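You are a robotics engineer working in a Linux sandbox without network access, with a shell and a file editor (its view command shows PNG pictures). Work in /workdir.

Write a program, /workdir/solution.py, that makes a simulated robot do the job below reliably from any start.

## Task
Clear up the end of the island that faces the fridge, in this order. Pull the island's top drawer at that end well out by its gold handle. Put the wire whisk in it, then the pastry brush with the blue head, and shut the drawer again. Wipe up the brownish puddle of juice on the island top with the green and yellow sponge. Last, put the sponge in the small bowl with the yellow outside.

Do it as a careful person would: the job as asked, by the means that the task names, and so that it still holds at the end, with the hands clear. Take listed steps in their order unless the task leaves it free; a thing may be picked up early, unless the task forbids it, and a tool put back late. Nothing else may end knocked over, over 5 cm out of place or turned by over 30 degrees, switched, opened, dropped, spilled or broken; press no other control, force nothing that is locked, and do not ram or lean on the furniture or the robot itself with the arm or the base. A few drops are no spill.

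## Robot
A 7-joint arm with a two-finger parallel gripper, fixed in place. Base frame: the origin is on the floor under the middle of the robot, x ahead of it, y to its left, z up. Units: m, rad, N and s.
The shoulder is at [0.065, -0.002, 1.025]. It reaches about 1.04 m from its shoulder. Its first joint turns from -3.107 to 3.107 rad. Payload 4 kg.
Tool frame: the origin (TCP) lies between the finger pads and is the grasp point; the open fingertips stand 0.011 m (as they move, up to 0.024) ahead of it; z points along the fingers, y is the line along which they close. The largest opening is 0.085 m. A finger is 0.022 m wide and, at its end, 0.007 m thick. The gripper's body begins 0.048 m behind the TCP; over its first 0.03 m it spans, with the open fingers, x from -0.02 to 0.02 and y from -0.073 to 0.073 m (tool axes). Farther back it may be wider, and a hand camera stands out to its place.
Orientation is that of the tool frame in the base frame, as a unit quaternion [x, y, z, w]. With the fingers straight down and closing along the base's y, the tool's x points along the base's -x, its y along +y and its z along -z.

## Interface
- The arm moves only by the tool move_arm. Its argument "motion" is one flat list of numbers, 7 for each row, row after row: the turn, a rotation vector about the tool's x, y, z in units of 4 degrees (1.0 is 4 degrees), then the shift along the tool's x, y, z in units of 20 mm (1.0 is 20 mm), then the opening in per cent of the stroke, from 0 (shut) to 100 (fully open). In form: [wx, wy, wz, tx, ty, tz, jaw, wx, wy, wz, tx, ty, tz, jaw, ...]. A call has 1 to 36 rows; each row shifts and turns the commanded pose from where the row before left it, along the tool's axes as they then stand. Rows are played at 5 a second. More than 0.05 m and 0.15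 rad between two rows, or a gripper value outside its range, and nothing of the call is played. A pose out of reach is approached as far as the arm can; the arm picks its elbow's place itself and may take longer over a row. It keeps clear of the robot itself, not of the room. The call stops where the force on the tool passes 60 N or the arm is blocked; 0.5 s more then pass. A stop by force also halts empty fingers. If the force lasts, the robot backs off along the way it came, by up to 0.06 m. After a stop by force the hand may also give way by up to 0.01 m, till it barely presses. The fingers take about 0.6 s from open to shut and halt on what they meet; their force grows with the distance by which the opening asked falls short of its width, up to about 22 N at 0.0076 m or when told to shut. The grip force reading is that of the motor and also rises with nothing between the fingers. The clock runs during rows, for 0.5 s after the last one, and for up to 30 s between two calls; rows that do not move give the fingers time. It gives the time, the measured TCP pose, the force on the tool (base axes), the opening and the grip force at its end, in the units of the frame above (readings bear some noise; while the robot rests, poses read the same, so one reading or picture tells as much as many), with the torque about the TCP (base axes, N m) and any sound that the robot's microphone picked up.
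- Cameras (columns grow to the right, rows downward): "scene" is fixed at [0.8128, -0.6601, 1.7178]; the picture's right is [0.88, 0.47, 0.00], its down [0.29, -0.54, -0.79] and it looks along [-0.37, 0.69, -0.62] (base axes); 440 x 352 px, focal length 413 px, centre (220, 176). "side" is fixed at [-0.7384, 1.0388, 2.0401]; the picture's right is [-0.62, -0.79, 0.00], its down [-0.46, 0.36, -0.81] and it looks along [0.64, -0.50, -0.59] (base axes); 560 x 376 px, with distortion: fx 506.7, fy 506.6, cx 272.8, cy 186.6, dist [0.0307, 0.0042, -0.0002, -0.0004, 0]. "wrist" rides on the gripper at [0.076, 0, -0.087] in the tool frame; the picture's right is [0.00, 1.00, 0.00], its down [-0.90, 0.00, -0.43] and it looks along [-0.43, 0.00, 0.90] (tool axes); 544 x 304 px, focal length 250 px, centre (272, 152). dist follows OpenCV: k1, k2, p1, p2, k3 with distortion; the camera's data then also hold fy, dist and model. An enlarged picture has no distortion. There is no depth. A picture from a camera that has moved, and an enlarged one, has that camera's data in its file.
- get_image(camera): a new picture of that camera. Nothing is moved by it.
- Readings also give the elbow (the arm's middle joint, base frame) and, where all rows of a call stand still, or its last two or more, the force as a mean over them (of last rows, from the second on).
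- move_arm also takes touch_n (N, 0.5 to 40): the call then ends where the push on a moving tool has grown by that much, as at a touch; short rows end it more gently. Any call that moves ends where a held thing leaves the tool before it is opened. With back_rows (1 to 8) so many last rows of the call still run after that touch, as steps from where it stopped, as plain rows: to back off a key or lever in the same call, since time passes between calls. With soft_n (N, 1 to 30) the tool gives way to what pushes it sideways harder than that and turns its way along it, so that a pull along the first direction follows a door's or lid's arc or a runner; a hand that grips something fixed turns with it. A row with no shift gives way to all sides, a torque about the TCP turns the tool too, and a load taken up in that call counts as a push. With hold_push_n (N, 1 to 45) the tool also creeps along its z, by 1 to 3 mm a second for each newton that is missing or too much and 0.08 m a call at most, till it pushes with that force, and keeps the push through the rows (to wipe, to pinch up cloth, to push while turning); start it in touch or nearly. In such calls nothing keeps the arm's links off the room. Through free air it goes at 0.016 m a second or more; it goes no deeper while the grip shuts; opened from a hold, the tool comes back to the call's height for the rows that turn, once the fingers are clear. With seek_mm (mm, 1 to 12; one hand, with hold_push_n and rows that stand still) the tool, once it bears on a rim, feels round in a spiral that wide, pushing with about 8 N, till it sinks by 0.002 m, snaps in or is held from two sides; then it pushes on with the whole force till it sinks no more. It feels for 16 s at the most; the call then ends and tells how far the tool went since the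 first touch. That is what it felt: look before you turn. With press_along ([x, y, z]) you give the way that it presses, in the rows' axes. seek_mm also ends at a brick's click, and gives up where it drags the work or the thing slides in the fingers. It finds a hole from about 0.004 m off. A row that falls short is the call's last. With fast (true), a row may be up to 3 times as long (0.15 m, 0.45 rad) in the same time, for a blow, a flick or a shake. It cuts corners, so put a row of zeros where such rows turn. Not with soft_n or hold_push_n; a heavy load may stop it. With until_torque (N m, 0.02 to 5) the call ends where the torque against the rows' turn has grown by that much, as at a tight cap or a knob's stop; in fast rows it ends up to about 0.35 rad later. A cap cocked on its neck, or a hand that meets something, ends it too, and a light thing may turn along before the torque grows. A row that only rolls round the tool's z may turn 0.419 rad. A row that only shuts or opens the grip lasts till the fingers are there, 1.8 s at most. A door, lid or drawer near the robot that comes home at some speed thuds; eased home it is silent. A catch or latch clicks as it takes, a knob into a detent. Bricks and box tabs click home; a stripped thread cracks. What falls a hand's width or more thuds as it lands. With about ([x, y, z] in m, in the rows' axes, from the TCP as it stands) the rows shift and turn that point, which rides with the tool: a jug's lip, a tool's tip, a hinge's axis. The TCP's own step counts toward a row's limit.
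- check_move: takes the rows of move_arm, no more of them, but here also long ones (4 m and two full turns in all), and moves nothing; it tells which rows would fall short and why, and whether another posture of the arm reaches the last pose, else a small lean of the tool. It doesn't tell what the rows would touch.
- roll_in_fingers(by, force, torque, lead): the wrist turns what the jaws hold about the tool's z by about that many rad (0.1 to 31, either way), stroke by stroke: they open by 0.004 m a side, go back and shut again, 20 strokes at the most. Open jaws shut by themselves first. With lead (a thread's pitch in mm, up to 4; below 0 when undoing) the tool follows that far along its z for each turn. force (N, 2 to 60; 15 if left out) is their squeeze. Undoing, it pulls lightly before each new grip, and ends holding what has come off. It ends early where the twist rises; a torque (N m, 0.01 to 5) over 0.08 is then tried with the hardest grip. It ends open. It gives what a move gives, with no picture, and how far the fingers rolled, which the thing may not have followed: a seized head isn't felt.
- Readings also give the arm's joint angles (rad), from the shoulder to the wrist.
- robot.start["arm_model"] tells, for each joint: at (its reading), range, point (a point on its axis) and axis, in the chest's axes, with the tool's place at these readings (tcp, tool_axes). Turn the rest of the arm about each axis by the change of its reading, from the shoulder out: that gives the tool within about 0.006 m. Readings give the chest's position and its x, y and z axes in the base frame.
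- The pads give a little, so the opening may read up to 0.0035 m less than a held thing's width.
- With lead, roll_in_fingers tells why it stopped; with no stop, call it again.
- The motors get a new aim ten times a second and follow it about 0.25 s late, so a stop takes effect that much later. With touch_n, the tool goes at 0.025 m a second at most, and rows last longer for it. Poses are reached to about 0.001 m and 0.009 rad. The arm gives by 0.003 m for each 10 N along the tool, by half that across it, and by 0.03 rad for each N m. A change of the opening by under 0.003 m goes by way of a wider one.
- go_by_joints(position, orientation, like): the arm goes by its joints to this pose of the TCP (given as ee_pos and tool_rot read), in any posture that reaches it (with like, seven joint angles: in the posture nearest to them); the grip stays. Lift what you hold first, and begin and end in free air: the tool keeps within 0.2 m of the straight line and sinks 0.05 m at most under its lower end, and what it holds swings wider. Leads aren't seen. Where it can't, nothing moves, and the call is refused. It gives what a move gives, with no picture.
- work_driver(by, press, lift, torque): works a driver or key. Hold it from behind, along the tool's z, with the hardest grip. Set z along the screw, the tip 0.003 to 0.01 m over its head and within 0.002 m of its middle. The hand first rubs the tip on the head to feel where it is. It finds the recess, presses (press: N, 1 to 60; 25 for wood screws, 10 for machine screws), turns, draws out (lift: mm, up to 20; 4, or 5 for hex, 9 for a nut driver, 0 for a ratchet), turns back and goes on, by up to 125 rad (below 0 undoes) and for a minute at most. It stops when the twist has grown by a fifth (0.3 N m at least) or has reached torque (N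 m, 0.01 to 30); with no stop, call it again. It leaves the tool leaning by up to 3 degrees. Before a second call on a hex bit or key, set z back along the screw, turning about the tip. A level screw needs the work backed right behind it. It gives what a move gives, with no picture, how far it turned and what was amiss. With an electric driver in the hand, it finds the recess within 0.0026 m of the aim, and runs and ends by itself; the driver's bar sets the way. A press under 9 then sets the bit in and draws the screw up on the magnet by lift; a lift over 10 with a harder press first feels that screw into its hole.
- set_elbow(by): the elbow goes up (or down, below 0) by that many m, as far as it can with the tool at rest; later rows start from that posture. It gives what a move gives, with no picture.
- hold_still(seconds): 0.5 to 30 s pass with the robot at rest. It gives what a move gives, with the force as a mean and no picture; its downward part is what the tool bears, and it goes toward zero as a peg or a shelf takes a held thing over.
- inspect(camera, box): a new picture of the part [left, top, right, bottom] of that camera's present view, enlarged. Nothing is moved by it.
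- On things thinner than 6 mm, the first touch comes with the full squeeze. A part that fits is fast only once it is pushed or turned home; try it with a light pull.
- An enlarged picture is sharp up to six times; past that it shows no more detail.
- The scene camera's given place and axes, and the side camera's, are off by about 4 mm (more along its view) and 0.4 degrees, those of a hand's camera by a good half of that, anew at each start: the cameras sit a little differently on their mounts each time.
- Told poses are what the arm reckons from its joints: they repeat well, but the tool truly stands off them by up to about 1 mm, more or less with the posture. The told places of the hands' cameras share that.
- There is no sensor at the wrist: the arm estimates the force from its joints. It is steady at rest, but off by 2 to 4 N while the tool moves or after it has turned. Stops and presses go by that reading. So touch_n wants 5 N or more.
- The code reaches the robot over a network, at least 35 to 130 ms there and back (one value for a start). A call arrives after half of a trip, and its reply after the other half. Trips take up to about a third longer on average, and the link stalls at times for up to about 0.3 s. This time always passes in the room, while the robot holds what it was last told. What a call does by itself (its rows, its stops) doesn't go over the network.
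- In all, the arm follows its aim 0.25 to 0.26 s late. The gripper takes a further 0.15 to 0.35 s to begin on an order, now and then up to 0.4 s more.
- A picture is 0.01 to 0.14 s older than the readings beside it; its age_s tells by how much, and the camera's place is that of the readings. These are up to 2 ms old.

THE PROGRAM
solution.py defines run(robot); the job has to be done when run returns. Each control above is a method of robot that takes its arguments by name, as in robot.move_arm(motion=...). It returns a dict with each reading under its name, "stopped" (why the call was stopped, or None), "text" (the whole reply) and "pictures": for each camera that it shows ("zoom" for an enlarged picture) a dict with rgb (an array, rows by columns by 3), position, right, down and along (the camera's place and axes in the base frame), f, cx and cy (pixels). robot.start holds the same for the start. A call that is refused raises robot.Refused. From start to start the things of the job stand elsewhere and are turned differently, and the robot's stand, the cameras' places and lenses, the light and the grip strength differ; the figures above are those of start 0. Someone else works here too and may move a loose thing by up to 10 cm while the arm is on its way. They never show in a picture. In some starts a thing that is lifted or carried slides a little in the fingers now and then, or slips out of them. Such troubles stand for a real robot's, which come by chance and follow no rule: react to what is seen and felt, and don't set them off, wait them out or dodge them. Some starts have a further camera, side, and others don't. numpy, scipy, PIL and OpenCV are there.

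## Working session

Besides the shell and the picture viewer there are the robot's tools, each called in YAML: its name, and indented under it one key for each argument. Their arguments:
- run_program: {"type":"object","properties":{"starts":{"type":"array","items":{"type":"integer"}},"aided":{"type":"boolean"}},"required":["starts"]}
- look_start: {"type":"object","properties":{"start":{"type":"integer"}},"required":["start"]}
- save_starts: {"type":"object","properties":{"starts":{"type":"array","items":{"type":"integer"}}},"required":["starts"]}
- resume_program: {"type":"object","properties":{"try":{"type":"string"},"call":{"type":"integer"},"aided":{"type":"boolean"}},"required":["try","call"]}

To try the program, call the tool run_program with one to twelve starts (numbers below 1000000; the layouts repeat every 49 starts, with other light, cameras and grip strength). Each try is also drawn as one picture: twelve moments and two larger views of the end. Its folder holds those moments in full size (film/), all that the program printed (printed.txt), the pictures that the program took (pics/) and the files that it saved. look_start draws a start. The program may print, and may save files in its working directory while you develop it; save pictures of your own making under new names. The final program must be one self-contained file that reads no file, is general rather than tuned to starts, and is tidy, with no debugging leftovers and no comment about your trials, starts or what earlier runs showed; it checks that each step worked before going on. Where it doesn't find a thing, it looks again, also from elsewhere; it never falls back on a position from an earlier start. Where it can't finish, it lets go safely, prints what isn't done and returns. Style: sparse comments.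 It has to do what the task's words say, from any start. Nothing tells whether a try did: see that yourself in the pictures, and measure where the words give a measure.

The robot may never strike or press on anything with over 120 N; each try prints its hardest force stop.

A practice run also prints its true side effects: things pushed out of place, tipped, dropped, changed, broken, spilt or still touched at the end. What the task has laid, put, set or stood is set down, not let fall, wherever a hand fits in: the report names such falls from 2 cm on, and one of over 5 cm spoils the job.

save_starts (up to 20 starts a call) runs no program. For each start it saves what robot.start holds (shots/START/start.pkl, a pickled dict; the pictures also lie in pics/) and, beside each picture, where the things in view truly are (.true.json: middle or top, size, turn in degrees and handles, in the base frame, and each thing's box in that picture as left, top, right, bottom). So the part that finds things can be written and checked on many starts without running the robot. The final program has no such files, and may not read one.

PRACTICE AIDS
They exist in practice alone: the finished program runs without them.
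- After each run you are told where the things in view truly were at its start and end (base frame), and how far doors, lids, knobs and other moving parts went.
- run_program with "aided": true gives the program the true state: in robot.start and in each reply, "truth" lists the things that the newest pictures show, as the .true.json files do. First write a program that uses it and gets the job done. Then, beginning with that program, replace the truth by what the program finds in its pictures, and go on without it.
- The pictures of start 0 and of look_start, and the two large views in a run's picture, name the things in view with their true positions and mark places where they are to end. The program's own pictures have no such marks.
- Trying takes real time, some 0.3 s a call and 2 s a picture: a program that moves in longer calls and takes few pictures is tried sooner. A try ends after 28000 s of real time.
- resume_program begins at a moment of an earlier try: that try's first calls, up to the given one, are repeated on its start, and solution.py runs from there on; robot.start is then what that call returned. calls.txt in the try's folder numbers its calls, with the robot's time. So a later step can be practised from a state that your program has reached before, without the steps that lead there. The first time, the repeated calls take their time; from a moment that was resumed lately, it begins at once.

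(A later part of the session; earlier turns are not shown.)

```bash
cd /workdir/dev; cat src/e_job.py
```

```text
# ---------------------------------------------------------------- the job

class Job:
    def __init__(self, robot):
        self.robot, self.arm = robot, Arm(robot)
        self.mount = np.zeros(6)
        self.views = [View(picture) for name, picture in robot.start["pictures"].items() if name != "wrist"]
        self.island = self.drawer = self.bowl = self.puddle = self.hold = self.taken_at = None
        self.sighted = {}

    # ------------------------------------------------------------ looking

    def surroundings(self):
        """What the arm keeps off on its ways: the island, the low things on it and the tall ones at its back."""
        if self.island is None:
            return [Box([-2, -2, 0], [2, 2, USUAL_TOP + 0.09])]
        box = self.island.box
        return [box([0, 0, -1], [3, 1, 0]), box([0.02, 0.03, 0], [3, 1, 0.055]), box([0, 0.66, 0], [3, 1, 0.24]),
                *([self.drawer.bulk()] if self.drawer else [])]

    def neighbours(self, thing):
        shapes = [Balls(other.balls, sight.place, lying(sight.axis))
                  for other, sight in self.sighted.items() if other is not thing]
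        return shapes + ([] if self.bowl is None else [Balls(BOWL_BALLS, self.bowl, np.eye(3))])

    def picture(self):
        view = View(self.robot.get_image(camera="wrist")["pictures"]["wrist"]).mounted(self.mount)
        if self.hold:
            view.hide(Balls(self.hold.load(), self.arm.p, self.arm.rot))
        return view.hide_fingers(self.arm.p, self.arm.rot, self.arm.width)

    def look_from(self, poses, costs):
        self.arm.opening = STROKE
        self.arm.begin([[pose] for pose in poses], costs, self.surroundings(), 400 // len(poses))
        return self.picture()

    def look(self, target, distance, heading=0, slant=0):
        """A picture of a place on the top, as nearly from this heading and slant as the arm allows."""
        out, poses, costs = unit(level(target - self.arm.chain.shoulder)), [], []
        for lean, yaw in itertools.product((-24, -12, 0, 12, 24, 36), range(-120, 121, 30)):
            poses.append(camera_pose(target, turn(np.cross(out, UP), lean) @ -UP, distance, turn(UP, yaw) @ out))
            costs.append(abs(lean - slant) / 30 + abs(yaw - heading) / 120)
        return self.look_from(poses, costs)

    @staticmethod
    def tour(look, stations):
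        """Pictures from those stations that the arm can get to."""
        for station in stations:
            with contextlib.suppress(Trouble):
                yield look(*station)

    def search(self, find, near=None, distance=0.36):
        """Look at the place where a thing was, then all over the island's end, till find gives something."""
        stations = [] if near is None else [(near, distance, 0, 0), (near, distance + 0.07, 70, 20)]
        for distance, swing, slant in ((0.42, 0, 10), (0.34, 50, 24)):
            stations += [(self.island.point(u, v), distance, heading + swing, slant)
                         for u, v, heading in ((0.13, 0.44, -40), (0.42, 0.42, 0), (0.45, 0.15, 30), (0.15, 0.13, 0))]
        return next((found for found in map(find, self.tour(self.look, stations)) if found is not None), None)

    def spot(self, thing, view):
        """Find the thing in the view, and note where its neighbours now are."""
        for other in self.sighted.keys() - {thing}:
            self.sighted[other] = other.find(view, self.island) or self.sighted[other]
        self.follow_bowl(view)
        return thing.find(view, self.island)

    def follow_bowl(self, view):
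        """Tells whether the view shows the bowl near its last place."""
        rim = None if self.bowl is None else next(find_rims(view, self.island, self.bowl, 0.2), None)
        if rim:
            self.bowl = rim.place
        return bool(rim)

    def locate(self, thing):
        """Where the thing lies now, from a picture that has it well in the middle."""
        sight = self.sighted.pop(thing, None)
        for _ in range(3):
            near = sight and sight.place + sight.axis * thing.middle
            sight = self.search(lambda view: self.spot(thing, view), near)
            if sight is None:
                return None
            self.sighted[thing] = sight
            if near is not None and np.linalg.norm(sight.place + sight.axis * thing.middle - near) < 0.06:
                break
        return sight

    def find_bowl(self, view):
        return next((rim.place for rim in find_rims(view, self.island)
                     if rim.score > 0.5 and yellow_outside([view, *self.views], rim.place) > 0.008), None)

    def survey(self):
        """Find the island and the things on it."""
        shoulder = self.arm.chain.shoulder
        guesses = [guess_work_place(view, shoulder) for view in self.views]
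        guesses += [at_height(shoulder + turn(UP, a) @ [0.5, 0, 0], USUAL_TOP) for a in (30, -15, 75, -60)]
        for centre in (guess for guess in guesses if guess is not None):
            axes = lying(level(centre - shoulder))
            views = list(self.tour(self.look, [(centre + axes @ [0.2, 0, 0], 0.42),
                                               (centre + axes @ [-0.08, -0.15, 0], 0.42), (centre, 0.42, 30)]))
            rough = rough_corner(views, at_height(centre, top_height(views, centre)), shoulder)
            self.island = rough and fit_edges(views, *rough)
            if self.island:
                break
        else:
            raise Trouble("the island's corner was not found")
        centre = at_height(centre, self.feel_top(views[-1], centre))
        self.mount = mount_offset(views, centre)
        views = [view.mounted(self.mount) for view in views]
        self.island = Island(at_height(self.island.corner, centre[2]), self.island.u)
        views.append(self.look(self.island.point(0.3, 0.38), 0.42, slant=12))
        self.island = fit_edges(views, self.island.corner, self.island.u) or self.island
        self.views += views
        for thing in (WHISK, BRUSH, SPONGE):
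            sights = [sight for view in views if (sight := thing.find(view, self.island))]
            if sights:
                self.sighted[thing] = max(sights, key=lambda sight: sight.score)
        for view in views:
            self.note_puddle(view)
        self.bowl = self.find_bowl(views[-1])
        if self.bowl is None:
            self.bowl = self.search(self.find_bowl)

    def feel_top(self, view, near):
        """The top's height, by a touch on bare stone if there is some in reach."""
        arm = self.arm
        for spot in bare_spots(view, self.island, near):
            rot = frame(-UP, level(spot - arm.chain.shoulder))
            touch = spot + UP * tip_reach(0)
            ranked = arm.rank([[(touch + UP * 0.09, rot), (touch, rot)]], [0], self.surroundings())
            arm.opening = 0.0
            if not ranked or not arm.travel(ranked[0][2], self.surroundings()):
                continue
            arm.move(touch + UP * 0.04, rot)
            arm.move(touch - UP * 0.025, rot, step=0.002, touch_n=6)
            height, touched = arm.p[2] - tip_reach(0), arm.stopped
            arm.move(touch + UP * 0.09, rot)
            if touched and abs(height - spot[2]) < 0.02:
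                return height
        return self.island.top

    # ------------------------------------------------------------ the drawer

    def find_handle(self, out=0.0):
        island, eyes, marks = self.island, [], []

        def look(u, dip):
            target = island.point(island.local(marks[-1])[0] if marks else u, -out - 0.01, -0.11)
            along = turn(island.u, -dip) @ island.v
            poses = [camera_pose(target, along, 0.3, turn(along, roll) @ UP) for roll in range(-90, 91, 30)]
            return self.look_from(poses, [0] * len(poses))

        for view in self.tour(look, ((0.42, 50), (0.42, 25), (0.42, 42), (0.28, 18), (0.56, 46), (0.42, 22))):
            mark = find_bar(view, island, out)
            if mark is None:
                continue
            for eye, other in zip(eyes, marks):
                handle, miss = cross_rays([eye, view.position], [other, mark])
                if miss < 0.006 and abs(island.local(handle)[1] + out) < 0.06 < np.linalg.norm(eye - view.position):
                    return handle
            eyes.append(view.position)
            marks.append(mark)
        raise Trouble("the drawer's handle was not found")

    def slide_drawer(self, goals, stop):
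        """Take the handle to the first of these travels that the arm can do, creeping up to a stop expected there."""
        arm, drawer, v = self.arm, self.drawer, self.island.v
        arm.opening, plans = 0.034, []
        for side, dip, yaw in itertools.product((1, -1), (12, 24, 34), (-40, -20, 0, 20, 40)):
            rot = frame(turn(self.island.u, -dip) @ v, side * self.island.u) @ turn([0, 1, 0], yaw)
            depth = max(Balls(hand_balls(w), np.zeros(3), rot).reach(v) for w in (arm.opening, 0.012))
            grip = drawer.handle() - v * max(0, depth + 0.004 - drawer.FACE)
            for goal in goals:
                way = [(grip - rot[:, 2] * 0.08, rot), (grip, rot)]
                way += between(way[-1], (grip + v * (drawer.out - goal), rot), 3)
                plans.append((way + [(way[-1][0] - rot[:, 2] * 0.04, rot)], goal,
                              abs(dip - 20) / 30 + abs(yaw) / 60 + 15 * abs(goal - goals[0])))
        ways, goals, costs = zip(*plans)
        index = arm.begin(ways, costs, self.surroundings()[:3] if goals[0] < drawer.out else self.surroundings(), 6,
                          self.surroundings())
        (grip, rot), goal, start = ways[index][1], goals[index], drawer.out
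        arm.move(grip - rot[:, 2] * 0.035, rot)
        if arm.move(grip, rot, step=0.005, touch_n=8):
            arm.grip(0)
        held = 0.006 < arm.width < 0.02
        if held:
            grip, way = arm.p, np.sign(goal - start)
            creep = abs(goal - stop) < 0.015
            legs = [(stop - way * 0.015, 0.005, 18), (stop + way * 0.012, 0.0015, 7)] if creep else [(goal, 0.005, 18)]
            for out, step, force in legs:
                if way * (out - start) > 0 and not arm.move(grip + v * (start - out), rot, step=step, touch_n=force):
                    break
            if arm.stopped and way > 0:
                arm.move(arm.p + v * 0.0015, rot)
            drawer.out, held = start + (grip - arm.p) @ v, arm.width > 0.006
        arm.grip(0.034)
        arm.move(arm.p - rot[:, 2] * 0.05, rot)
        return held

    def work_drawer(self, goals, stop):
        for _ in range(3):
            if self.slide_drawer(goals, stop):
                if min(goals) - 0.02 < self.drawer.out < max(goals) + (0.02 if stop else 0.005):
                    return
            else:
                self.drawer.out = max(0, (self.drawer.home - self.find_handle(self.drawer.out)) @ self.island.v)
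        raise Trouble(f"the drawer stays {self.drawer.out:.2f} m out")

    def look_into_drawer(self, u, back):
        drawer, island = self.drawer, self.island
        target, poses, costs = drawer.floor().point(u, back * drawer.gap()), [], []
        for lean, yaw in itertools.product((-8, 4, 14), range(0, 360, 30)):
            poses.append(camera_pose(target, turn(island.u, lean) @ -UP, 0.45, turn(UP, yaw) @ island.v))
            costs.append(abs(lean - 4) / 20 + abs(np.sin(np.radians(yaw))))
        return drawer.inside(self.look_from(poses, costs))

    def open_drawer(self):
        self.drawer = Drawer(self.island, self.find_handle())
        stop = self.drawer.free_run()
        self.work_drawer([min(stop, 0.4)] + [out for out in (0.35, 0.3, 0.25) if out < stop - 0.02], stop)
        if self.drawer.gap() < 0.085:
            raise Trouble(f"it meets the robot's pedestal after {self.drawer.out:.2f} m, too little for the hand")
        for view in self.tour(self.look_into_drawer, [(0.36, 0.5)]):
            self.drawer.note_contents(view)

    def shut_drawer(self):
        self.work_drawer([0.0], 0.0)

    # ------------------------------------------------------------ picking and carrying

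    def take(self, thing, onward, by_end=False):
        """Pick the thing up in the hold that suits one of the ways that onward(sight, hold) offers; gives that way."""
        arm, last = self.arm, None
        for _ in range(5):
            sight = self.locate(thing)
            if sight is None:
                raise Missing(f"the {thing.name} was not found")
            seen_twice, last = last and np.linalg.norm(sight.place - last.place) < 0.004, sight
            sight = thing.resting(sight, self.neighbours(thing))
            options = list(holds(thing, sight, self.neighbours(thing), by_end))
            starts = [[hold.approach(sight, 0.08), hold.approach(sight, 0)] for hold in options]
            ranked = arm.rank(starts, [hold.cost for hold in options], self.surroundings(), 6)
            offers = ([(options[k], starts[k] + way, options[k].cost + cost) for way, cost in onward(sight, options[k])]
                      for _, k, _ in ranked)
            plans = sum(itertools.islice(filter(None, offers), 12), [])
            arm.opening = thing.openings[0]
            hold, way, _ = plans[arm.begin([p[1] for p in plans], [p[2] for p in plans], self.surroundings(), 5)]
            sight = thing.refind(self.picture(), self.island, sight) or (sight if seen_twice else None)
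            if sight is None:
                continue
            arm.opening = hold.opening
            if arm.move(*hold.approach(sight, 0.04)) and arm.move(*hold.approach(sight, 0), step=0.005, touch_n=8):
                arm.grip(thing.squeezed)
                if self.feels(thing):
                    self.hold, self.taken_at = hold, (arm.p, arm.rot)
                    return way[2:]
                arm.grip(hold.opening)
            arm.move(*hold.approach(sight, 0.08))
        raise Trouble(f"the {thing.name} could not be gripped")

    def feels(self, thing):
        if thing.squeezed:
            return self.arm.squeeze > 2
        return abs(self.arm.width - thing.width) < 0.007

    def note_release(self):
        """The held thing has left the hand: it is to be looked for under it."""
        hold, self.hold = self.hold, None
        axes = self.arm.rot @ hold.rot.T
        place = at_height(self.arm.p - axes @ hold.tcp, self.island.top)
        self.sighted[hold.thing] = Sighting(place, unit(level(axes[:, 0])))

    def check_hold(self):
        thing = self.hold.thing
        if not self.feels(thing):
            self.note_release()
            raise Trouble(f"the {thing.name} slipped out")

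    def carry(self, way, step=0.03, **options):
        arrived = self.arm.follow(way, step, **options)
        self.check_hold()
        if not arrived:
            raise Trouble(f"the arm was stopped while carrying the {self.hold.thing.name}")

    def let_go(self):
        """Set what is held back where it was taken, and lift the hand clear."""
        arm = self.arm
        if self.hold:
            p, rot = self.taken_at
            arm.follow(self.skim((at_height(p, max(arm.p[2], p[2] + 0.03)), rot))[0][:-1], step=0.03)
            arm.move(at_height(arm.p, p[2] - 0.004), step=0.005, touch_n=6)
            arm.grip(self.hold.thing.width + 0.012)
            self.note_release()
        if self.island and arm.p[2] < self.island.top + 0.1:
            arm.move(at_height(arm.p, self.island.top + 0.11))

    def persist(self, action):
        """Try again after a slip or a stop."""
        for left in range(7, -1, -1):
            try:
                return action()
            except Trouble as trouble:
                if not left or isinstance(trouble, Missing):
                    raise
                self.let_go()

    # ------------------------------------------------------------ the utensils

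    def ways_into_drawer(self, sight, hold):
        island, drawer, lift = self.island, self.drawer, hold.approach(sight, 0.03)
        balls, others = hold.with_hand(), drawer.contents + self.neighbours(hold.thing)
        for side in (1, -1):
            descents = [(cost + 60 * max(0, 0.012 - room_along(balls, descent, others)), descent)
                        for cost, descent in (drawer.swing_in if drawer.narrow() else drawer.sink_in)(hold, side)]
            for cost, descent in sorted(descents, key=lambda option: option[0])[:8]:
                over, rot = descent[0]
                edge = over + island.v * (0.07 - island.local(over)[1])
                way, rise = self.clear_over(hold, [lift, *between(lift, (edge, rot), 3), descent[0]])
                yield way + descent[1:], cost + 5 * rise

    def clear_over(self, hold, way):
        """The way, raised just so far that the held thing passes over the others, and by how much."""
        load, neighbours = hold.load(), self.neighbours(hold.thing)
        for rise in (0, 0.016, 0.035, 0.055):
            raised = [(p + UP * rise, rot) for p, rot in way]
            if room_along(load, raised, neighbours) > 0.011:
                break
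        return raised, rise

    def seen_in_drawer(self, thing):
        """Of a thing that reaches under the top, only the handle shows, near where it left the hand."""
        floor, last = self.drawer.floor(), self.sighted.get(thing)
        guesses = [Sighting(at_height(last.place, floor.top) + aside * floor.u, last.axis)
                   for aside in (0, 0.015, -0.015, 0.03, -0.03) if last and self.drawer.narrow()]
        for view in self.tour(self.look_into_drawer, ((0.25, 0.5), (0.18, 0.75), (0.45, 0.5), (0.3, 0.25))):
            handles = filter(None, (thing.refind(view, floor, guess) for guess in guesses))
            sight = thing.find(view, floor) or next(handles, None)
            if sight:
                self.drawer.contents.append(Balls(thing.balls, sight.place, lying(sight.axis)))
                self.sighted.pop(thing, None)
                return True
        return False

    def lay_in_drawer(self, thing):
        arm, last = self.arm, self.sighted.get(thing)
        if last and self.island.local(last.place)[1] < 0.04 * self.drawer.narrow() and self.seen_in_drawer(thing):
            return
        way = self.take(thing, self.ways_into_drawer, by_end=self.drawer.narrow())
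        across, descent, (down, rot) = way[:5], way[5:], way[-1]
        self.carry([(way[0][0], arm.rot)], step=0.015)
        self.carry(across[1:])
        arm.follow(descent + [(down - 0.008 * UP, rot)], step=0.005, swing=0.06, touch_n=7)
        if self.feels(thing) and arm.p[2] < down[2] + 0.018:
            arm.grip(thing.width + 0.011)
            self.note_release()
        arm.follow([pose for pose in descent[-2::-1] if pose[0][2] > arm.p[2]] + across[-1:], step=0.02)
        if self.hold:
            self.check_hold()
            self.drawer.contents.append(Balls(self.hold.load(), down, rot))
            self.carry(across[-2::-1])
            raise Trouble(f"the {thing.name} does not go into the drawer")
        if not self.seen_in_drawer(thing):
            raise Trouble(f"the {thing.name} is not seen in the drawer")

    def stow(self, thing):
        try:
            self.persist(lambda: self.lay_in_drawer(thing))
        except Missing:
            if not self.seen_in_drawer(thing):
                raise

    # ------------------------------------------------------------ the sponge

    def facing(self, hold, place, yaw):
        """Axes of the sponge at which the hand leans back toward the robot, but for yaw."""
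        out = turn(UP, yaw) @ level(place - self.arm.chain.shoulder)
        return lying(out) @ lying(level(hold.rot[:, 2] + 0.1 * hold.rot[:, 0])).T

    def ways_into_bowl(self, hold, start):
        """The sponge is tipped where the hand must lean more to reach the bowl."""
        rim = [Balls(BOWL_BALLS, self.bowl, np.eye(3))]
        across = np.cross(self.bowl - self.arm.chain.shoulder, UP)
        for yaw, tip, short in itertools.product((0, -35, 35), (0, 12, 24, 36), (0.002, 0.014)):
            axes = turn(across, tip) @ self.facing(hold, self.bowl, yaw)
            x, y, z = axes @ (CORNERS * SPONGE_SIZE / 2).T
            middle = BOWL_RADIUS - (np.sqrt((BOWL_RADIUS - 0.003) ** 2 - x ** 2 - y ** 2) + z).min()
            p, rot = hold.pose(self.bowl + UP * (middle + short) - axes[:, 2] * SPONGE_SIZE[2] / 2, axes)
            room = min(Balls(hand_balls(width), p, rot).room(rim, 0.06 * UP) for width in (SPONGE.squeezed, 0.07))
            over = p + UP * (self.bowl[2] + BOWL_HEIGHT + 0.018 + Balls(hold.with_hand(), p, rot).reach(-UP))
            high = (at_height(start[0], self.bowl[2] + BOWL_HEIGHT + 0.018 + hold.tcp[2]), start[1])
            if room > 0:
                yield ([high, *between(high, (over, rot), 3), (p, rot)],
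                       abs(yaw) / 200 + tip / 40 + 30 * short + 60 * max(0, 0.008 - room))

    def ways_with_sponge(self, sight, hold):
        lift, centre = hold.approach(sight, 0.03), sight.place if self.puddle is None else self.puddle.mean(0)
        way = [lift, *between(lift, hold.pose(centre, self.facing(hold, centre, 0)), 3)]
        if self.bowl is None:
            return [(way, 0)]
        return [(way + onward, cost) for onward, cost in self.ways_into_bowl(hold, way[-1])]

    def take_sponge(self):
        if not self.hold:
            self.take(SPONGE, self.ways_with_sponge)
            self.carry([(self.arm.p + 0.025 * UP, self.arm.rot)], step=0.015)

    def best_of(self, plans):
        """Of plans (way, cost, ...), the best that the arm can go from where it is."""
        ranked = self.arm.rank([plan[0] for plan in plans], [plan[1] for plan in plans], self.surroundings(), stay=True)
        if not ranked:
            raise Trouble("the arm finds no way there")
        return plans[ranked[0][1]]

    def skim(self, pose):
        """A low way for the held thing to this pose, and its cost."""
        here = (self.arm.p, self.arm.rot)
        way, rise = self.clear_over(self.hold, [here, *between(here, pose, 3)])
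        turning = Rotation.from_matrix(here[1].T @ pose[1]).magnitude()
        return way + [pose], 10 * rise + 0.2 * turning + np.linalg.norm(pose[0] - here[0])

    def scrub(self, juice, depth):
        """Draw the sponge broadside to and fro over the points, in overlapping lanes."""
        hold, centre, plans = self.hold, at_height(juice.mean(0), self.island.top), []
        for yaw, overrun in itertools.product(range(-90, 91, 30), (0.015, 0.0)):
            axes, corners = self.facing(hold, centre, yaw), []
            x, y, _ = ((juice - centre) @ axes).T
            spread = max(np.ptp(x) - 0.05, 0)
            lanes = (x.min() + x.max() + np.linspace(-spread, spread, int(np.ceil(spread / 0.05)) + 1)) / 2
            for k, lane in enumerate(lanes):
                ys = y[np.abs(x - lane) < max(0.04, np.abs(x - lane).min() + 0.001)]
                corners += [(lane, end, -depth) for end in (ys.min() - overrun, ys.max() + overrun)[::(-1) ** k]]
            strokes = [hold.pose(centre + axes @ corner, axes) for corner in corners]
            room = min(Balls(hold.with_hand(), *a).room(self.neighbours(SPONGE), b[0] - a[0])
                       for a, b in zip(strokes, strokes[1:]))
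            way, cost = self.skim((strokes[0][0] + 0.02 * UP, strokes[0][1]))
            cost += 100 * max(0, 0.015 - room) - 30 * overrun
            plans.append((way + strokes[:2] + strokes[-2:], cost, way, strokes))
        _, _, way, strokes = self.best_of(plans)
        self.carry(way)
        self.carry(strokes + [(strokes[-1][0] + 0.025 * UP, strokes[-1][1])], step=0.012)

    def peeks(self, place):
        """Pictures of a place past the held sponge, from one side after another."""
        hold, stands = self.hold, [(-0.05, 0.14, 0.065), (-0.05, -0.14, 0.065), (-0.13, 0.0, 0.09)]
        while stands:
            plans = []
            for stand, yaw, tip in itertools.product(stands, (-45, 0, 45), (0, 15, 30)):
                axes, tilt = self.facing(hold, place, yaw), turn(np.cross(place - self.arm.chain.shoulder, UP), tip)
                aside = lying(level(axes @ hold.rot[:, 0])) @ stand
                way, cost = self.skim(hold.pose(place + tilt @ aside, tilt @ axes))
                if Balls(hold.with_hand(), *way[-2]).room(self.surroundings()[:1]) > 0.015:
                    plans.append((way[:-1], cost + 10 * stand[2] + tip / 40, stand))
            try:
                way, _, stand = self.best_of(plans)
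            except Trouble:
                return
            stands.remove(stand)
            self.carry(way)
            yield self.picture()

    def juice_left(self, before):
        """Points that are still brown, but for the stone's own specks."""
        grid, centre = before.grid, at_height(self.puddle.mean(0), self.island.top)
        from_puddle = spatial.cKDTree(self.puddle).query(grid.points)[0]
        specks = morph(before.juice() & (from_puddle > 0.004), cv2.MORPH_DILATE, 5)
        unseen, left = from_puddle < 0.045, np.zeros(grid.x.shape, bool)
        for view in self.peeks(centre):
            flat = Map(view, self.island, 0.001, grid.step, centre, 0.16)
            left |= flat.juice() & unseen
            unseen &= flat.glare() | ~flat.seen
            if unseen[from_puddle < 0.02].mean() < 0.08:
                break
        if unseen[from_puddle < 0.002].mean() > 0.6:
            return self.puddle
        drops = blobs(morph(left & ~specks, cv2.MORPH_OPEN, 3), 20)
        return grid.points[np.any(drops, 0)] if drops else None

    def note_puddle(self, view):
        """Keeps the largest outline, since glare hides parts of it. Gives the view if it shows the puddle."""
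        puddle = find_puddle(view, self.island)
        if puddle is not None and (self.puddle is None or len(puddle) > len(self.puddle)):
            self.puddle = puddle
        return None if puddle is None else view

    def wipe(self):
        view = self.search(self.note_puddle, None if self.puddle is None else self.puddle.mean(0), 0.3)
        if self.puddle is None:
            raise Missing("the puddle was not found")
        before, juice = Map(view or self.views[-1], self.island, 0.001, 0.0015, self.puddle.mean(0), 0.16), self.puddle

        def one_round():
            self.take_sponge()
            self.scrub(juice, depth)
            return self.juice_left(before)

        for depth in (0.0, 0.001, 0.002, 0.003):
            juice = self.persist(one_round)
            if juice is None:
                return
        raise Trouble("some juice is left")

    def sponge_in_bowl(self):
        view = self.search(lambda view: view if self.follow_bowl(view) else None, self.bowl)
        if view is None:
            raise Missing("the bowl is not where it was")
        flat = Map(view, self.island, 0.055, 0.002, self.bowl, 0.2)
        off_centre = np.hypot(flat.grid.x, flat.grid.y)
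        return any((off_centre[blob] < BOWL_RADIUS).mean() > 0.8
                   for blob in blobs(morph(flat.sponginess() & flat.seen, cv2.MORPH_OPEN, 7), 400))

    def lay_in_bowl(self):
        arm, hand_free = self.arm, not self.hold
        if hand_free and self.sponge_in_bowl():
            return
        self.take_sponge()
        if not any(self.follow_bowl(view) for view in self.peeks(self.bowl + BOWL_HEIGHT * UP)) and not hand_free:
            raise Trouble("the bowl is not seen past the sponge")
        way, _ = self.best_of(list(self.ways_into_bowl(self.hold, (arm.p, arm.rot))))
        (over, rot), (down, _) = way[-2:]
        self.carry(way[:-1])
        arm.move(down, rot, step=0.005, touch_n=6)
        rims = find_rims(self.picture(), self.island, self.bowl, 0.2, least=0.06)
        if arm.p[2] < down[2] + 0.02 and any(np.linalg.norm(rim.place - self.bowl) < 0.02 for rim in rims):
            arm.grip(0.07)
            self.note_release()
        arm.move(over + 0.03 * UP, rot, step=0.02)
        if self.hold or not self.sponge_in_bowl():
            raise Trouble("the sponge is not seen in the bowl")

    def put_sponge_away(self):
        if self.bowl is None:
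            raise Missing("the yellow bowl was not found")
        self.persist(self.lay_in_bowl)
```

```bash
cd /workdir/dev; cat src/d_things.py src/f_run.py src/z_devlog.py; cat mk.sh lg.sh tb.sh
```

```text
# ---------------------------------------------------------------- the things' shapes

@dataclass(eq=False)
class Thing:
    """A thing to pick up, in its own axes about the place that its finder gives."""
    name: str
    find: Callable
    shade: Callable     # marks the gripped part in a picture
    span: tuple         # that part's ends,
    width: float        # its width
    height: float       # and the height of its outline
    grips: tuple        # places to grip along it, the best first
    openings: tuple
    squeezed: float     # opening that holds it
    sole: float         # height of the fingertips over its underside
    pitch: float        # best lean of the tool along it
    balls: np.ndarray

    @property
    def middle(self):
        return (self.balls[:, 0].min() + self.balls[:, 0].max()) / 2

    def refind(self, view, surface, sight):
        """A closer fit of the gripped part, or None where it no longer lies as sighted."""
        flat = Map(view, surface, sight.place[2] - surface.top + self.height, 0.001, sight.place, 0.16)
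        shade = np.where(flat.on_top, blur(self.shade(flat), 1.2), np.nan)
        xs, half = np.linspace(*self.span, 40), self.width / 2

        def fit(pose):
            inside = flat.strip(shade, pose, xs, np.linspace(0.001 - half, half - 0.001, 7))
            beside = flat.strip(shade, pose, xs, np.outer([-1, 1], [half + 0.002, half + 0.005]).ravel())
            contrast = inside.mean(0) - beside.mean(0)
            return np.nanmean(contrast) if np.isfinite(contrast).sum() > 10 else 0.0

        best, score = climb(fit, [*flat.grid.half, np.arctan2(sight.axis @ surface.v, sight.axis @ surface.u)])
        along = np.array([np.cos(best[2]), np.sin(best[2]), 0])
        abreast = best - along * ((best[:2] - flat.grid.half) @ along[:2])
        found = flat.sighting(abreast, fit(abreast))
        found.place, found.axis = at_height(found.place, sight.place[2]), unit(at_height(found.axis, sight.axis[2]))
        close = np.linalg.norm(found.place - sight.place) < 0.01 and found.axis @ sight.axis > 0.99
        return found if close and found.score > max(0.33, 0.75 * score) else None

    def resting(self, sight, neighbours):
        """The sighting, raised and tipped where the thing lies across a neighbour."""
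        own, props = Balls(self.balls, sight.place, lying(sight.axis)), np.zeros(len(self.balls))
        for other in neighbours:
            apart, touch = own.centres[:, None] - other.centres, own.radii[:, None] + other.radii
            aside = np.linalg.norm(apart[..., :2], axis=-1)
            rise = np.sqrt(np.maximum(touch ** 2 - aside ** 2, 0)) - apart[..., 2]
            props = np.maximum(props, (rise * (aside < other.radii + 0.002)).max(1))
        x = self.balls[:, 0] - self.grips[0]
        slope = min(np.linspace(-0.4, 0.4, 41), key=lambda k: (props - k * x).max())
        return Sighting(sight.place + UP * (props - slope * self.balls[:, 0]).max(), unit(sight.axis + UP * slope))


WHISK = Thing("whisk", find_whisk, Colours.steeliness, (-0.052, 0.052), 0.019, 0.015, (0.025, -0.01), (0.046, 0.032),
              0.0, 0.0015, 10, np.r_[np.linspace([-0.06, 0, 0.0095, 0.0095], [0.06, 0, 0.018, 0.0095], 9),
                                     np.linspace([0.08, 0, 0.02, 0.012], [0.19, 0, 0.028, 0.028], 6)])
BRUSH = Thing("brush", find_brush, Colours.woodenness, (-0.09, 0.04), 0.019, 0.007, (0.0, 0.025, -0.03), (0.046, 0.032),
              0.0, 0.001, 0, np.r_[np.linspace([-0.095, 0, 0.009, 0.009], [0.04, 0, 0.009, 0.009], 10),
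                                   np.linspace([0.055, 0.01, 0.009, 0.009], [0.095, 0.01, 0.009, 0.009], 4),
                                   np.linspace([0.055, -0.01, 0.009, 0.009], [0.095, -0.01, 0.009, 0.009], 4)])
SPONGE = Thing("sponge", find_sponge, Colours.sponginess, (-0.04, 0.04), 0.06, 0.032, (0.0,), (0.085, 0.072),
               0.032, 0.006, 28, np.array([(x, y, 0.016, 0.016) for x in np.linspace(-0.031, 0.031, 5)
                                           for y in (-0.015, 0.015)]))
BOWL_BALLS = np.array([(r * np.cos(a), r * np.sin(a), z, 0.005) for a in np.radians(np.arange(0, 360, 10))
                       for r, z in ((0.072, 0.064), (0.066, 0.046), (0.054, 0.028))])


@dataclass
class Hold:
    """A way to hold a thing: the tool's pose in the thing's axes."""
    thing: Thing
    tcp: np.ndarray
    rot: np.ndarray
    roll: float
    opening: float
    cost: float = 0.0

    def pose(self, place, axes):
        return place + axes @ self.tcp, axes @ self.rot

    def approach(self, sight, distance):
        """The pose so far short of the grip."""
        p, rot = self.pose(sight.place, lying(sight.axis))
        return p + turn(sight.axis, self.roll) @ UP * distance, rot

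    def load(self):
        """The thing's balls in the tool frame."""
        return np.c_[(self.thing.balls[:, :3] - self.tcp) @ self.rot, self.thing.balls[:, 3]]

    def with_hand(self):
        return np.r_[self.load(), hand_balls(self.thing.squeezed or self.thing.width + 0.01)]


def holds(thing, sight, neighbours, by_end):
    """For each lean of the tool, the hold that best keeps clear of the neighbours."""
    for flip, pitch, roll in itertools.product((1, -1), (-28, -14, 0, 14, 28, 42), (0, 14, -14, 28, -28, 40, -40)):
        rot = turn([1, 0, 0], roll) @ frame(-UP, np.array([flip, 0, 0])) @ turn([0, 1, 0], pitch)
        grips, best_pitch = ([thing.balls[0, 0] + 0.03], 10 + 30 * flip) if by_end else (thing.grips, thing.pitch)
        clear = []
        for (i, grip), (j, opening) in itertools.product(enumerate(grips), enumerate(thing.openings)):
            point = np.array([grip, 0, min(thing.height, 0.02)])
            depth = max(Balls(hand_balls(w), point, rot).reach(-UP) for w in (opening, thing.squeezed or thing.width))
            hold = Hold(thing, point + rot[:, 2] * (depth + thing.sole) / rot[2, 2], rot, roll, opening)
            room = Balls(hand_balls(opening), *hold.approach(sight, 0)).room(neighbours)
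            hold.cost = (abs(pitch - best_pitch) / 50 + 0.3 * (pitch < 0) + abs(roll) * (2 - j) / 40
                         + 2 * (abs(roll) > 30) + 0.2 * (i + j) + 100 * max(0, 0.008 - room))
            clear += [hold] * bool(room > -0.008)
        if clear:
            yield min(clear, key=lambda hold: hold.cost)


class Drawer:
    """Its parts are measured from the middle of the handle, in the island's axes."""

    FACE, INSIDE, FLOOR = 0.027, 0.048, -0.053

    def __init__(self, island, handle):
        self.island, self.home, self.out = island, handle, 0.0
        self.contents = []

    def handle(self, out=None):
        return self.home - self.island.v * (self.out if out is None else out)

    def box(self, low, high):
        return Box(low, high, self.handle(), self.island.axes)

    def bulk(self):
        return self.box([-0.395, self.FACE, -0.085], [0.395, self.out + self.INSIDE, 0.07])

    def walls(self):
        return [self.box([-0.395, self.FACE, -0.085], [0.395, self.INSIDE, 0.07]),
                self.box([-0.38, self.INSIDE, -0.06], [0.38, 0.06, 0.04]),
                self.box([-0.38, self.INSIDE, -0.06], [-0.348, 0.6, 0.04]),
                self.box([0.348, self.INSIDE, -0.06], [0.38, 0.6, 0.04]),
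                self.island.box([0, 0, -0.03], [3, 1, 0])]

    def gap(self):
        """Width of the slot between the front and the top's edge."""
        return -self.island.local(self.handle())[1] - self.INSIDE

    def narrow(self):
        """Tells whether the hand fits the slot only edgewise."""
        return self.gap() < 0.135

    def floor(self):
        return Island(self.handle() + self.island.axes @ [-0.348, 0.06, self.FLOOR], self.island.u, (0.696, 0.45))

    def free_run(self):
        """How far it can come out before its front meets the robot's pedestal."""
        edge = np.linspace([-0.395, self.FACE, -0.08], [0.395, self.FACE, -0.08], 400) @ self.island.axes.T
        return next((out for out in np.arange(0, 0.46, 0.002) if PLATE.distance(self.handle(out) + edge).min() < 0.001),
                    0.46)

    def inside(self, view):
        """The view, cut down to what shows through the slot."""
        front = [self.handle() + self.island.axes @ [u, self.INSIDE + 0.004, 0.07] for u in (-0.36, 0.36)]
        for z in (0, -0.03):
            edge = [self.island.point(self.island.local(p)[0], -0.004, z) for p in front]
            view.open = view.open & view.outline(np.array(front + edge))
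        return view

    def note_contents(self, view):
        floor = self.floor()
        flat = Map(view, floor, 0.01, 0.003)
        odd = ((np.abs(flat.red) > 0.15) | (np.abs(flat.yellow) > 0.2)) & flat.seen
        for blob in blobs(morph(odd & floor.holds(flat.grid.points, 0.015), cv2.MORPH_OPEN, 5), 60):
            at = floor.local(flat.grid.points[blob])
            self.contents.append(floor.box(at.min(0) - [0, 0.05, 0.01], at.max(0) + [0, 0.05, 0.03]))

    def sink_in(self, hold, side):
        """Descents, with costs, that lay the utensil along the slot. A leaning hand lays it farther back."""
        island, thing, floor, gap, balls = self.island, hold.thing, self.floor(), self.gap(), hold.with_hand()
        lanes = [gap / 2] if gap < 0.2 else [0.085, gap - 0.09]
        for lean, u, lane in itertools.product((0, 14), np.arange(0.045, 0.32, 0.035), lanes):
            axes = turn(island.u, lean) @ lying(side * island.u) @ turn([1, 0, 0], -hold.roll)
            p, rot = hold.pose(floor.point(u + np.ptp(thing.balls[:, 0]) / 2 - side * thing.middle, 0), axes)
            knuckles = island.local(p - 0.068 * rot[:, 2])
            gate = p + island.axes @ [0, -lane - knuckles[1], -0.038 - knuckles[2]]
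            hand = Balls(balls, gate, rot)
            rise, sink = island.top + 0.03 + hand.reach(-UP), -floor.top - hand.reach(-UP)
            down = gate + sink * (0.4 * island.v * (gap < 0.2) - UP)
            room = min(hand.room(self.walls(), rise * UP), hand.room(self.walls(), down - gate))
            if room > 0.001:
                cost = lane + (0.4 * (lean > 0) if thing is BRUSH else 0.4 * (lean == 0 and gap < 0.2) + u)
                yield cost + 30 * max(0, 0.02 - room), [(gate + rise * UP, rot), (gate, rot), (down, rot)]

    def swing_in(self, hold, side):
        """Descents, with costs, in which the head dips into the slot and swings under the top."""
        floor, walls, balls, middle = self.floor(), self.walls(), hold.with_hand(), self.gap() / 2 - 0.012

        def tool(swing, dip, roll=0):
            heading = turn(UP, side * swing) @ floor.u * side
            return lying(heading) @ turn([0, 1, 0], dip) @ turn([1, 0, 0], side * roll - hold.roll) @ hold.rot

        def descent(u, back, swing, dip, roll):
            rest = Balls(balls, np.zeros(3), tool(swing, dip - 2, roll)).reach(-UP)
            way = [(floor.point(u, middle, 0.225), tool(0, 0)), (floor.point(u, middle - 0.005, 0.15), tool(5, 20)),
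                   (floor.point(u, (middle + back) / 2, 0.128), tool(swing, 20, roll)),
                   (floor.point(u, back, rest), tool(swing, dip, roll))]
            room = room_along(balls, way, walls)
            return 200 * max(0, 0.007 - room) + 30 * rest, room, way

        first = np.array([middle + 0.01, 75, 18, 0])
        fit = optimize.minimize(lambda x: descent(0.35, *x)[0], first, method="Nelder-Mead", options={
            "initial_simplex": first + np.eye(5, 4) * [0.015, -15, 6, 15], "maxfev": 60}).x
        for u in np.arange(0.1, 0.38, 0.045):
            cost, room, way = descent(u, *fit)
            if room > 0.002 and way[-1][0][2] < floor.top + 0.11:
                yield cost, way


def run(robot):
    job, undone = Job(robot), []

    def step(name, action, *arguments):
        try:
            action(*arguments)
            return True
        except (Trouble, robot.Refused) as trouble:
            undone.append(f"{name} ({trouble})")
            job.let_go()
            return False

    if step("the whole job", job.survey):
        if step("pulling the drawer well out and putting the whisk and the brush in", job.open_drawer):
            for thing in (WHISK, BRUSH):
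                step(f"putting the {thing.name} in the drawer", job.stow, thing)
        if job.drawer and job.drawer.out > 0.003:
            step("shutting the drawer", job.shut_drawer)
        step("wiping up the juice", job.wipe)
        step("putting the sponge in the bowl", job.put_sponge_away)
    print("Not done: " + "; ".join(undone) if undone else "All done.")


np.set_printoptions(precision=4, suppress=True, linewidth=220)
def log(*a):
    with open('log.txt', 'a') as f: print(*a, file=f)
class Spy:
    def __init__(s, r):
        s.r = r; s.start = r.start; s.Refused = r.Refused; s.n = 0; s.truth = {}; s.tag = ''; s.pics = []; s.extra = None; s.up(r.start)
    def up(s, o):
        if 'ee_pos' in o: s.p = np.array(o['ee_pos']); s.R = Rotation.from_quat(o['tool_rot']).as_matrix()
        for t in o.get('truth', []):
            old = s.truth.get(t['name']); s.truth[t['name']] = t; c = np.array(t.get('centre', 0))
            if old and 'drawer' not in t['name'] and 'glove' not in t['name'] and np.abs(c - old['centre']).max() > .002:
                log('   MOVED', s.n, t['name'], c, 'by', np.round((c - old['centre']) * 1000), 'in tool', np.round((c - s.p) @ s.R * 1000), t.get('yaw'))
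    def save(s):
        import pickle
        pickle.dump(dict(pics=s.pics, truth=s.truth, extra=s.extra), open('meta.pkl', 'wb'))
    def __getattr__(s, name):
        def f(**k):
            opts = {a: b for a, b in k.items() if a not in ('motion', 'position', 'orientation', 'like')}
            try: o = getattr(s.r, name)(**k)
            except s.Refused as e:
                log('REFUSED', name, opts, e); raise
            s.n += 1; s.up(o)
            if 'ee_pos' in o:
                extra = [l for l in o['text'].split('\n') if l.split(':')[0] not in ('time_s','ee_pos','tool_rot','ft_force','moment','gripper_width','grip_force','joint angles','elbow','chest position','chest axes',"joints allow a turn about the tool's z of")]
                log(f"#{s.n} {o['time_s']} {name[:4]}", len(k.get('motion', [])) // 7, opts or '', o['ee_pos'], 'F', o['ft_force'], 'w', o['gripper_width'], o['grip_force'], 'q', np.round(o['joint angles'], 2),
                    ('dq %.2f' % np.abs(np.array(k['like']) - o['joint angles']).max()) if 'like' in k else '', ' | '.join(extra)[:170])
            elif name == 'check_move': log(f'#{s.n}', name, o['text'][:170])
            else:
                log(f'#{s.n}', name, opts)
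                for c, p in o['pictures'].items(): s.pics.append((s.tag, s.n, c, [float(x) for x in p['position']], o.get('truth')))
            return o
        return f
#!/bin/sh
cd /workdir/dev
if [ -z "$1" ]; then cat src/[a-y]_*.py > ../solution.py
elif [ "$1" = full ]; then cat src/[a-z]_*.py rfull.py $2 > ../solution.py
else (cat src/[a-z]_*.py rbase.py $2; echo "STEPS=[globals().get('x_'+s,s) for s in '$1'.split()]") > ../solution.py; fi
python3 -m py_compile ../solution.py && rm -rf ../__pycache__
#!/bin/sh
# lg.sh 016_0 from-pattern [n]
d=$(echo $1 | sed 's/_/_start/')
sed 's/ q \[[^]]*\]//; s/stopped in row.*asked/TOUCH/; s/; the commanded.*//; s/mean force.*//; s/array//g; s/np.float64//g; s/{.camera.: .wrist.}//' /workdir/runs/$d/log.txt | sed -n "/$2/,\$p" | cut -c1-190 | head -${3:-60}
#!/bin/sh
# tb.sh 022 : troubles per run
for d in /workdir/runs/$1_*; do echo -n "$(basename $d | sed 's/start//'): "; awk '/^#/{n=$1} /^==/{t=$2} /!!/{printf "%s %s %s %s %s; ",t,n,$(NF-2),$(NF-1),$NF} /refind None/{printf "%s %s refind; ",t,n} /thud/{printf "%s %s THUD; ",t,n} /REFUSED/{printf "%s %s refused; ",t,n}' $d/log.txt | cut -c1-330; echo; done | grep -v '^$'
```

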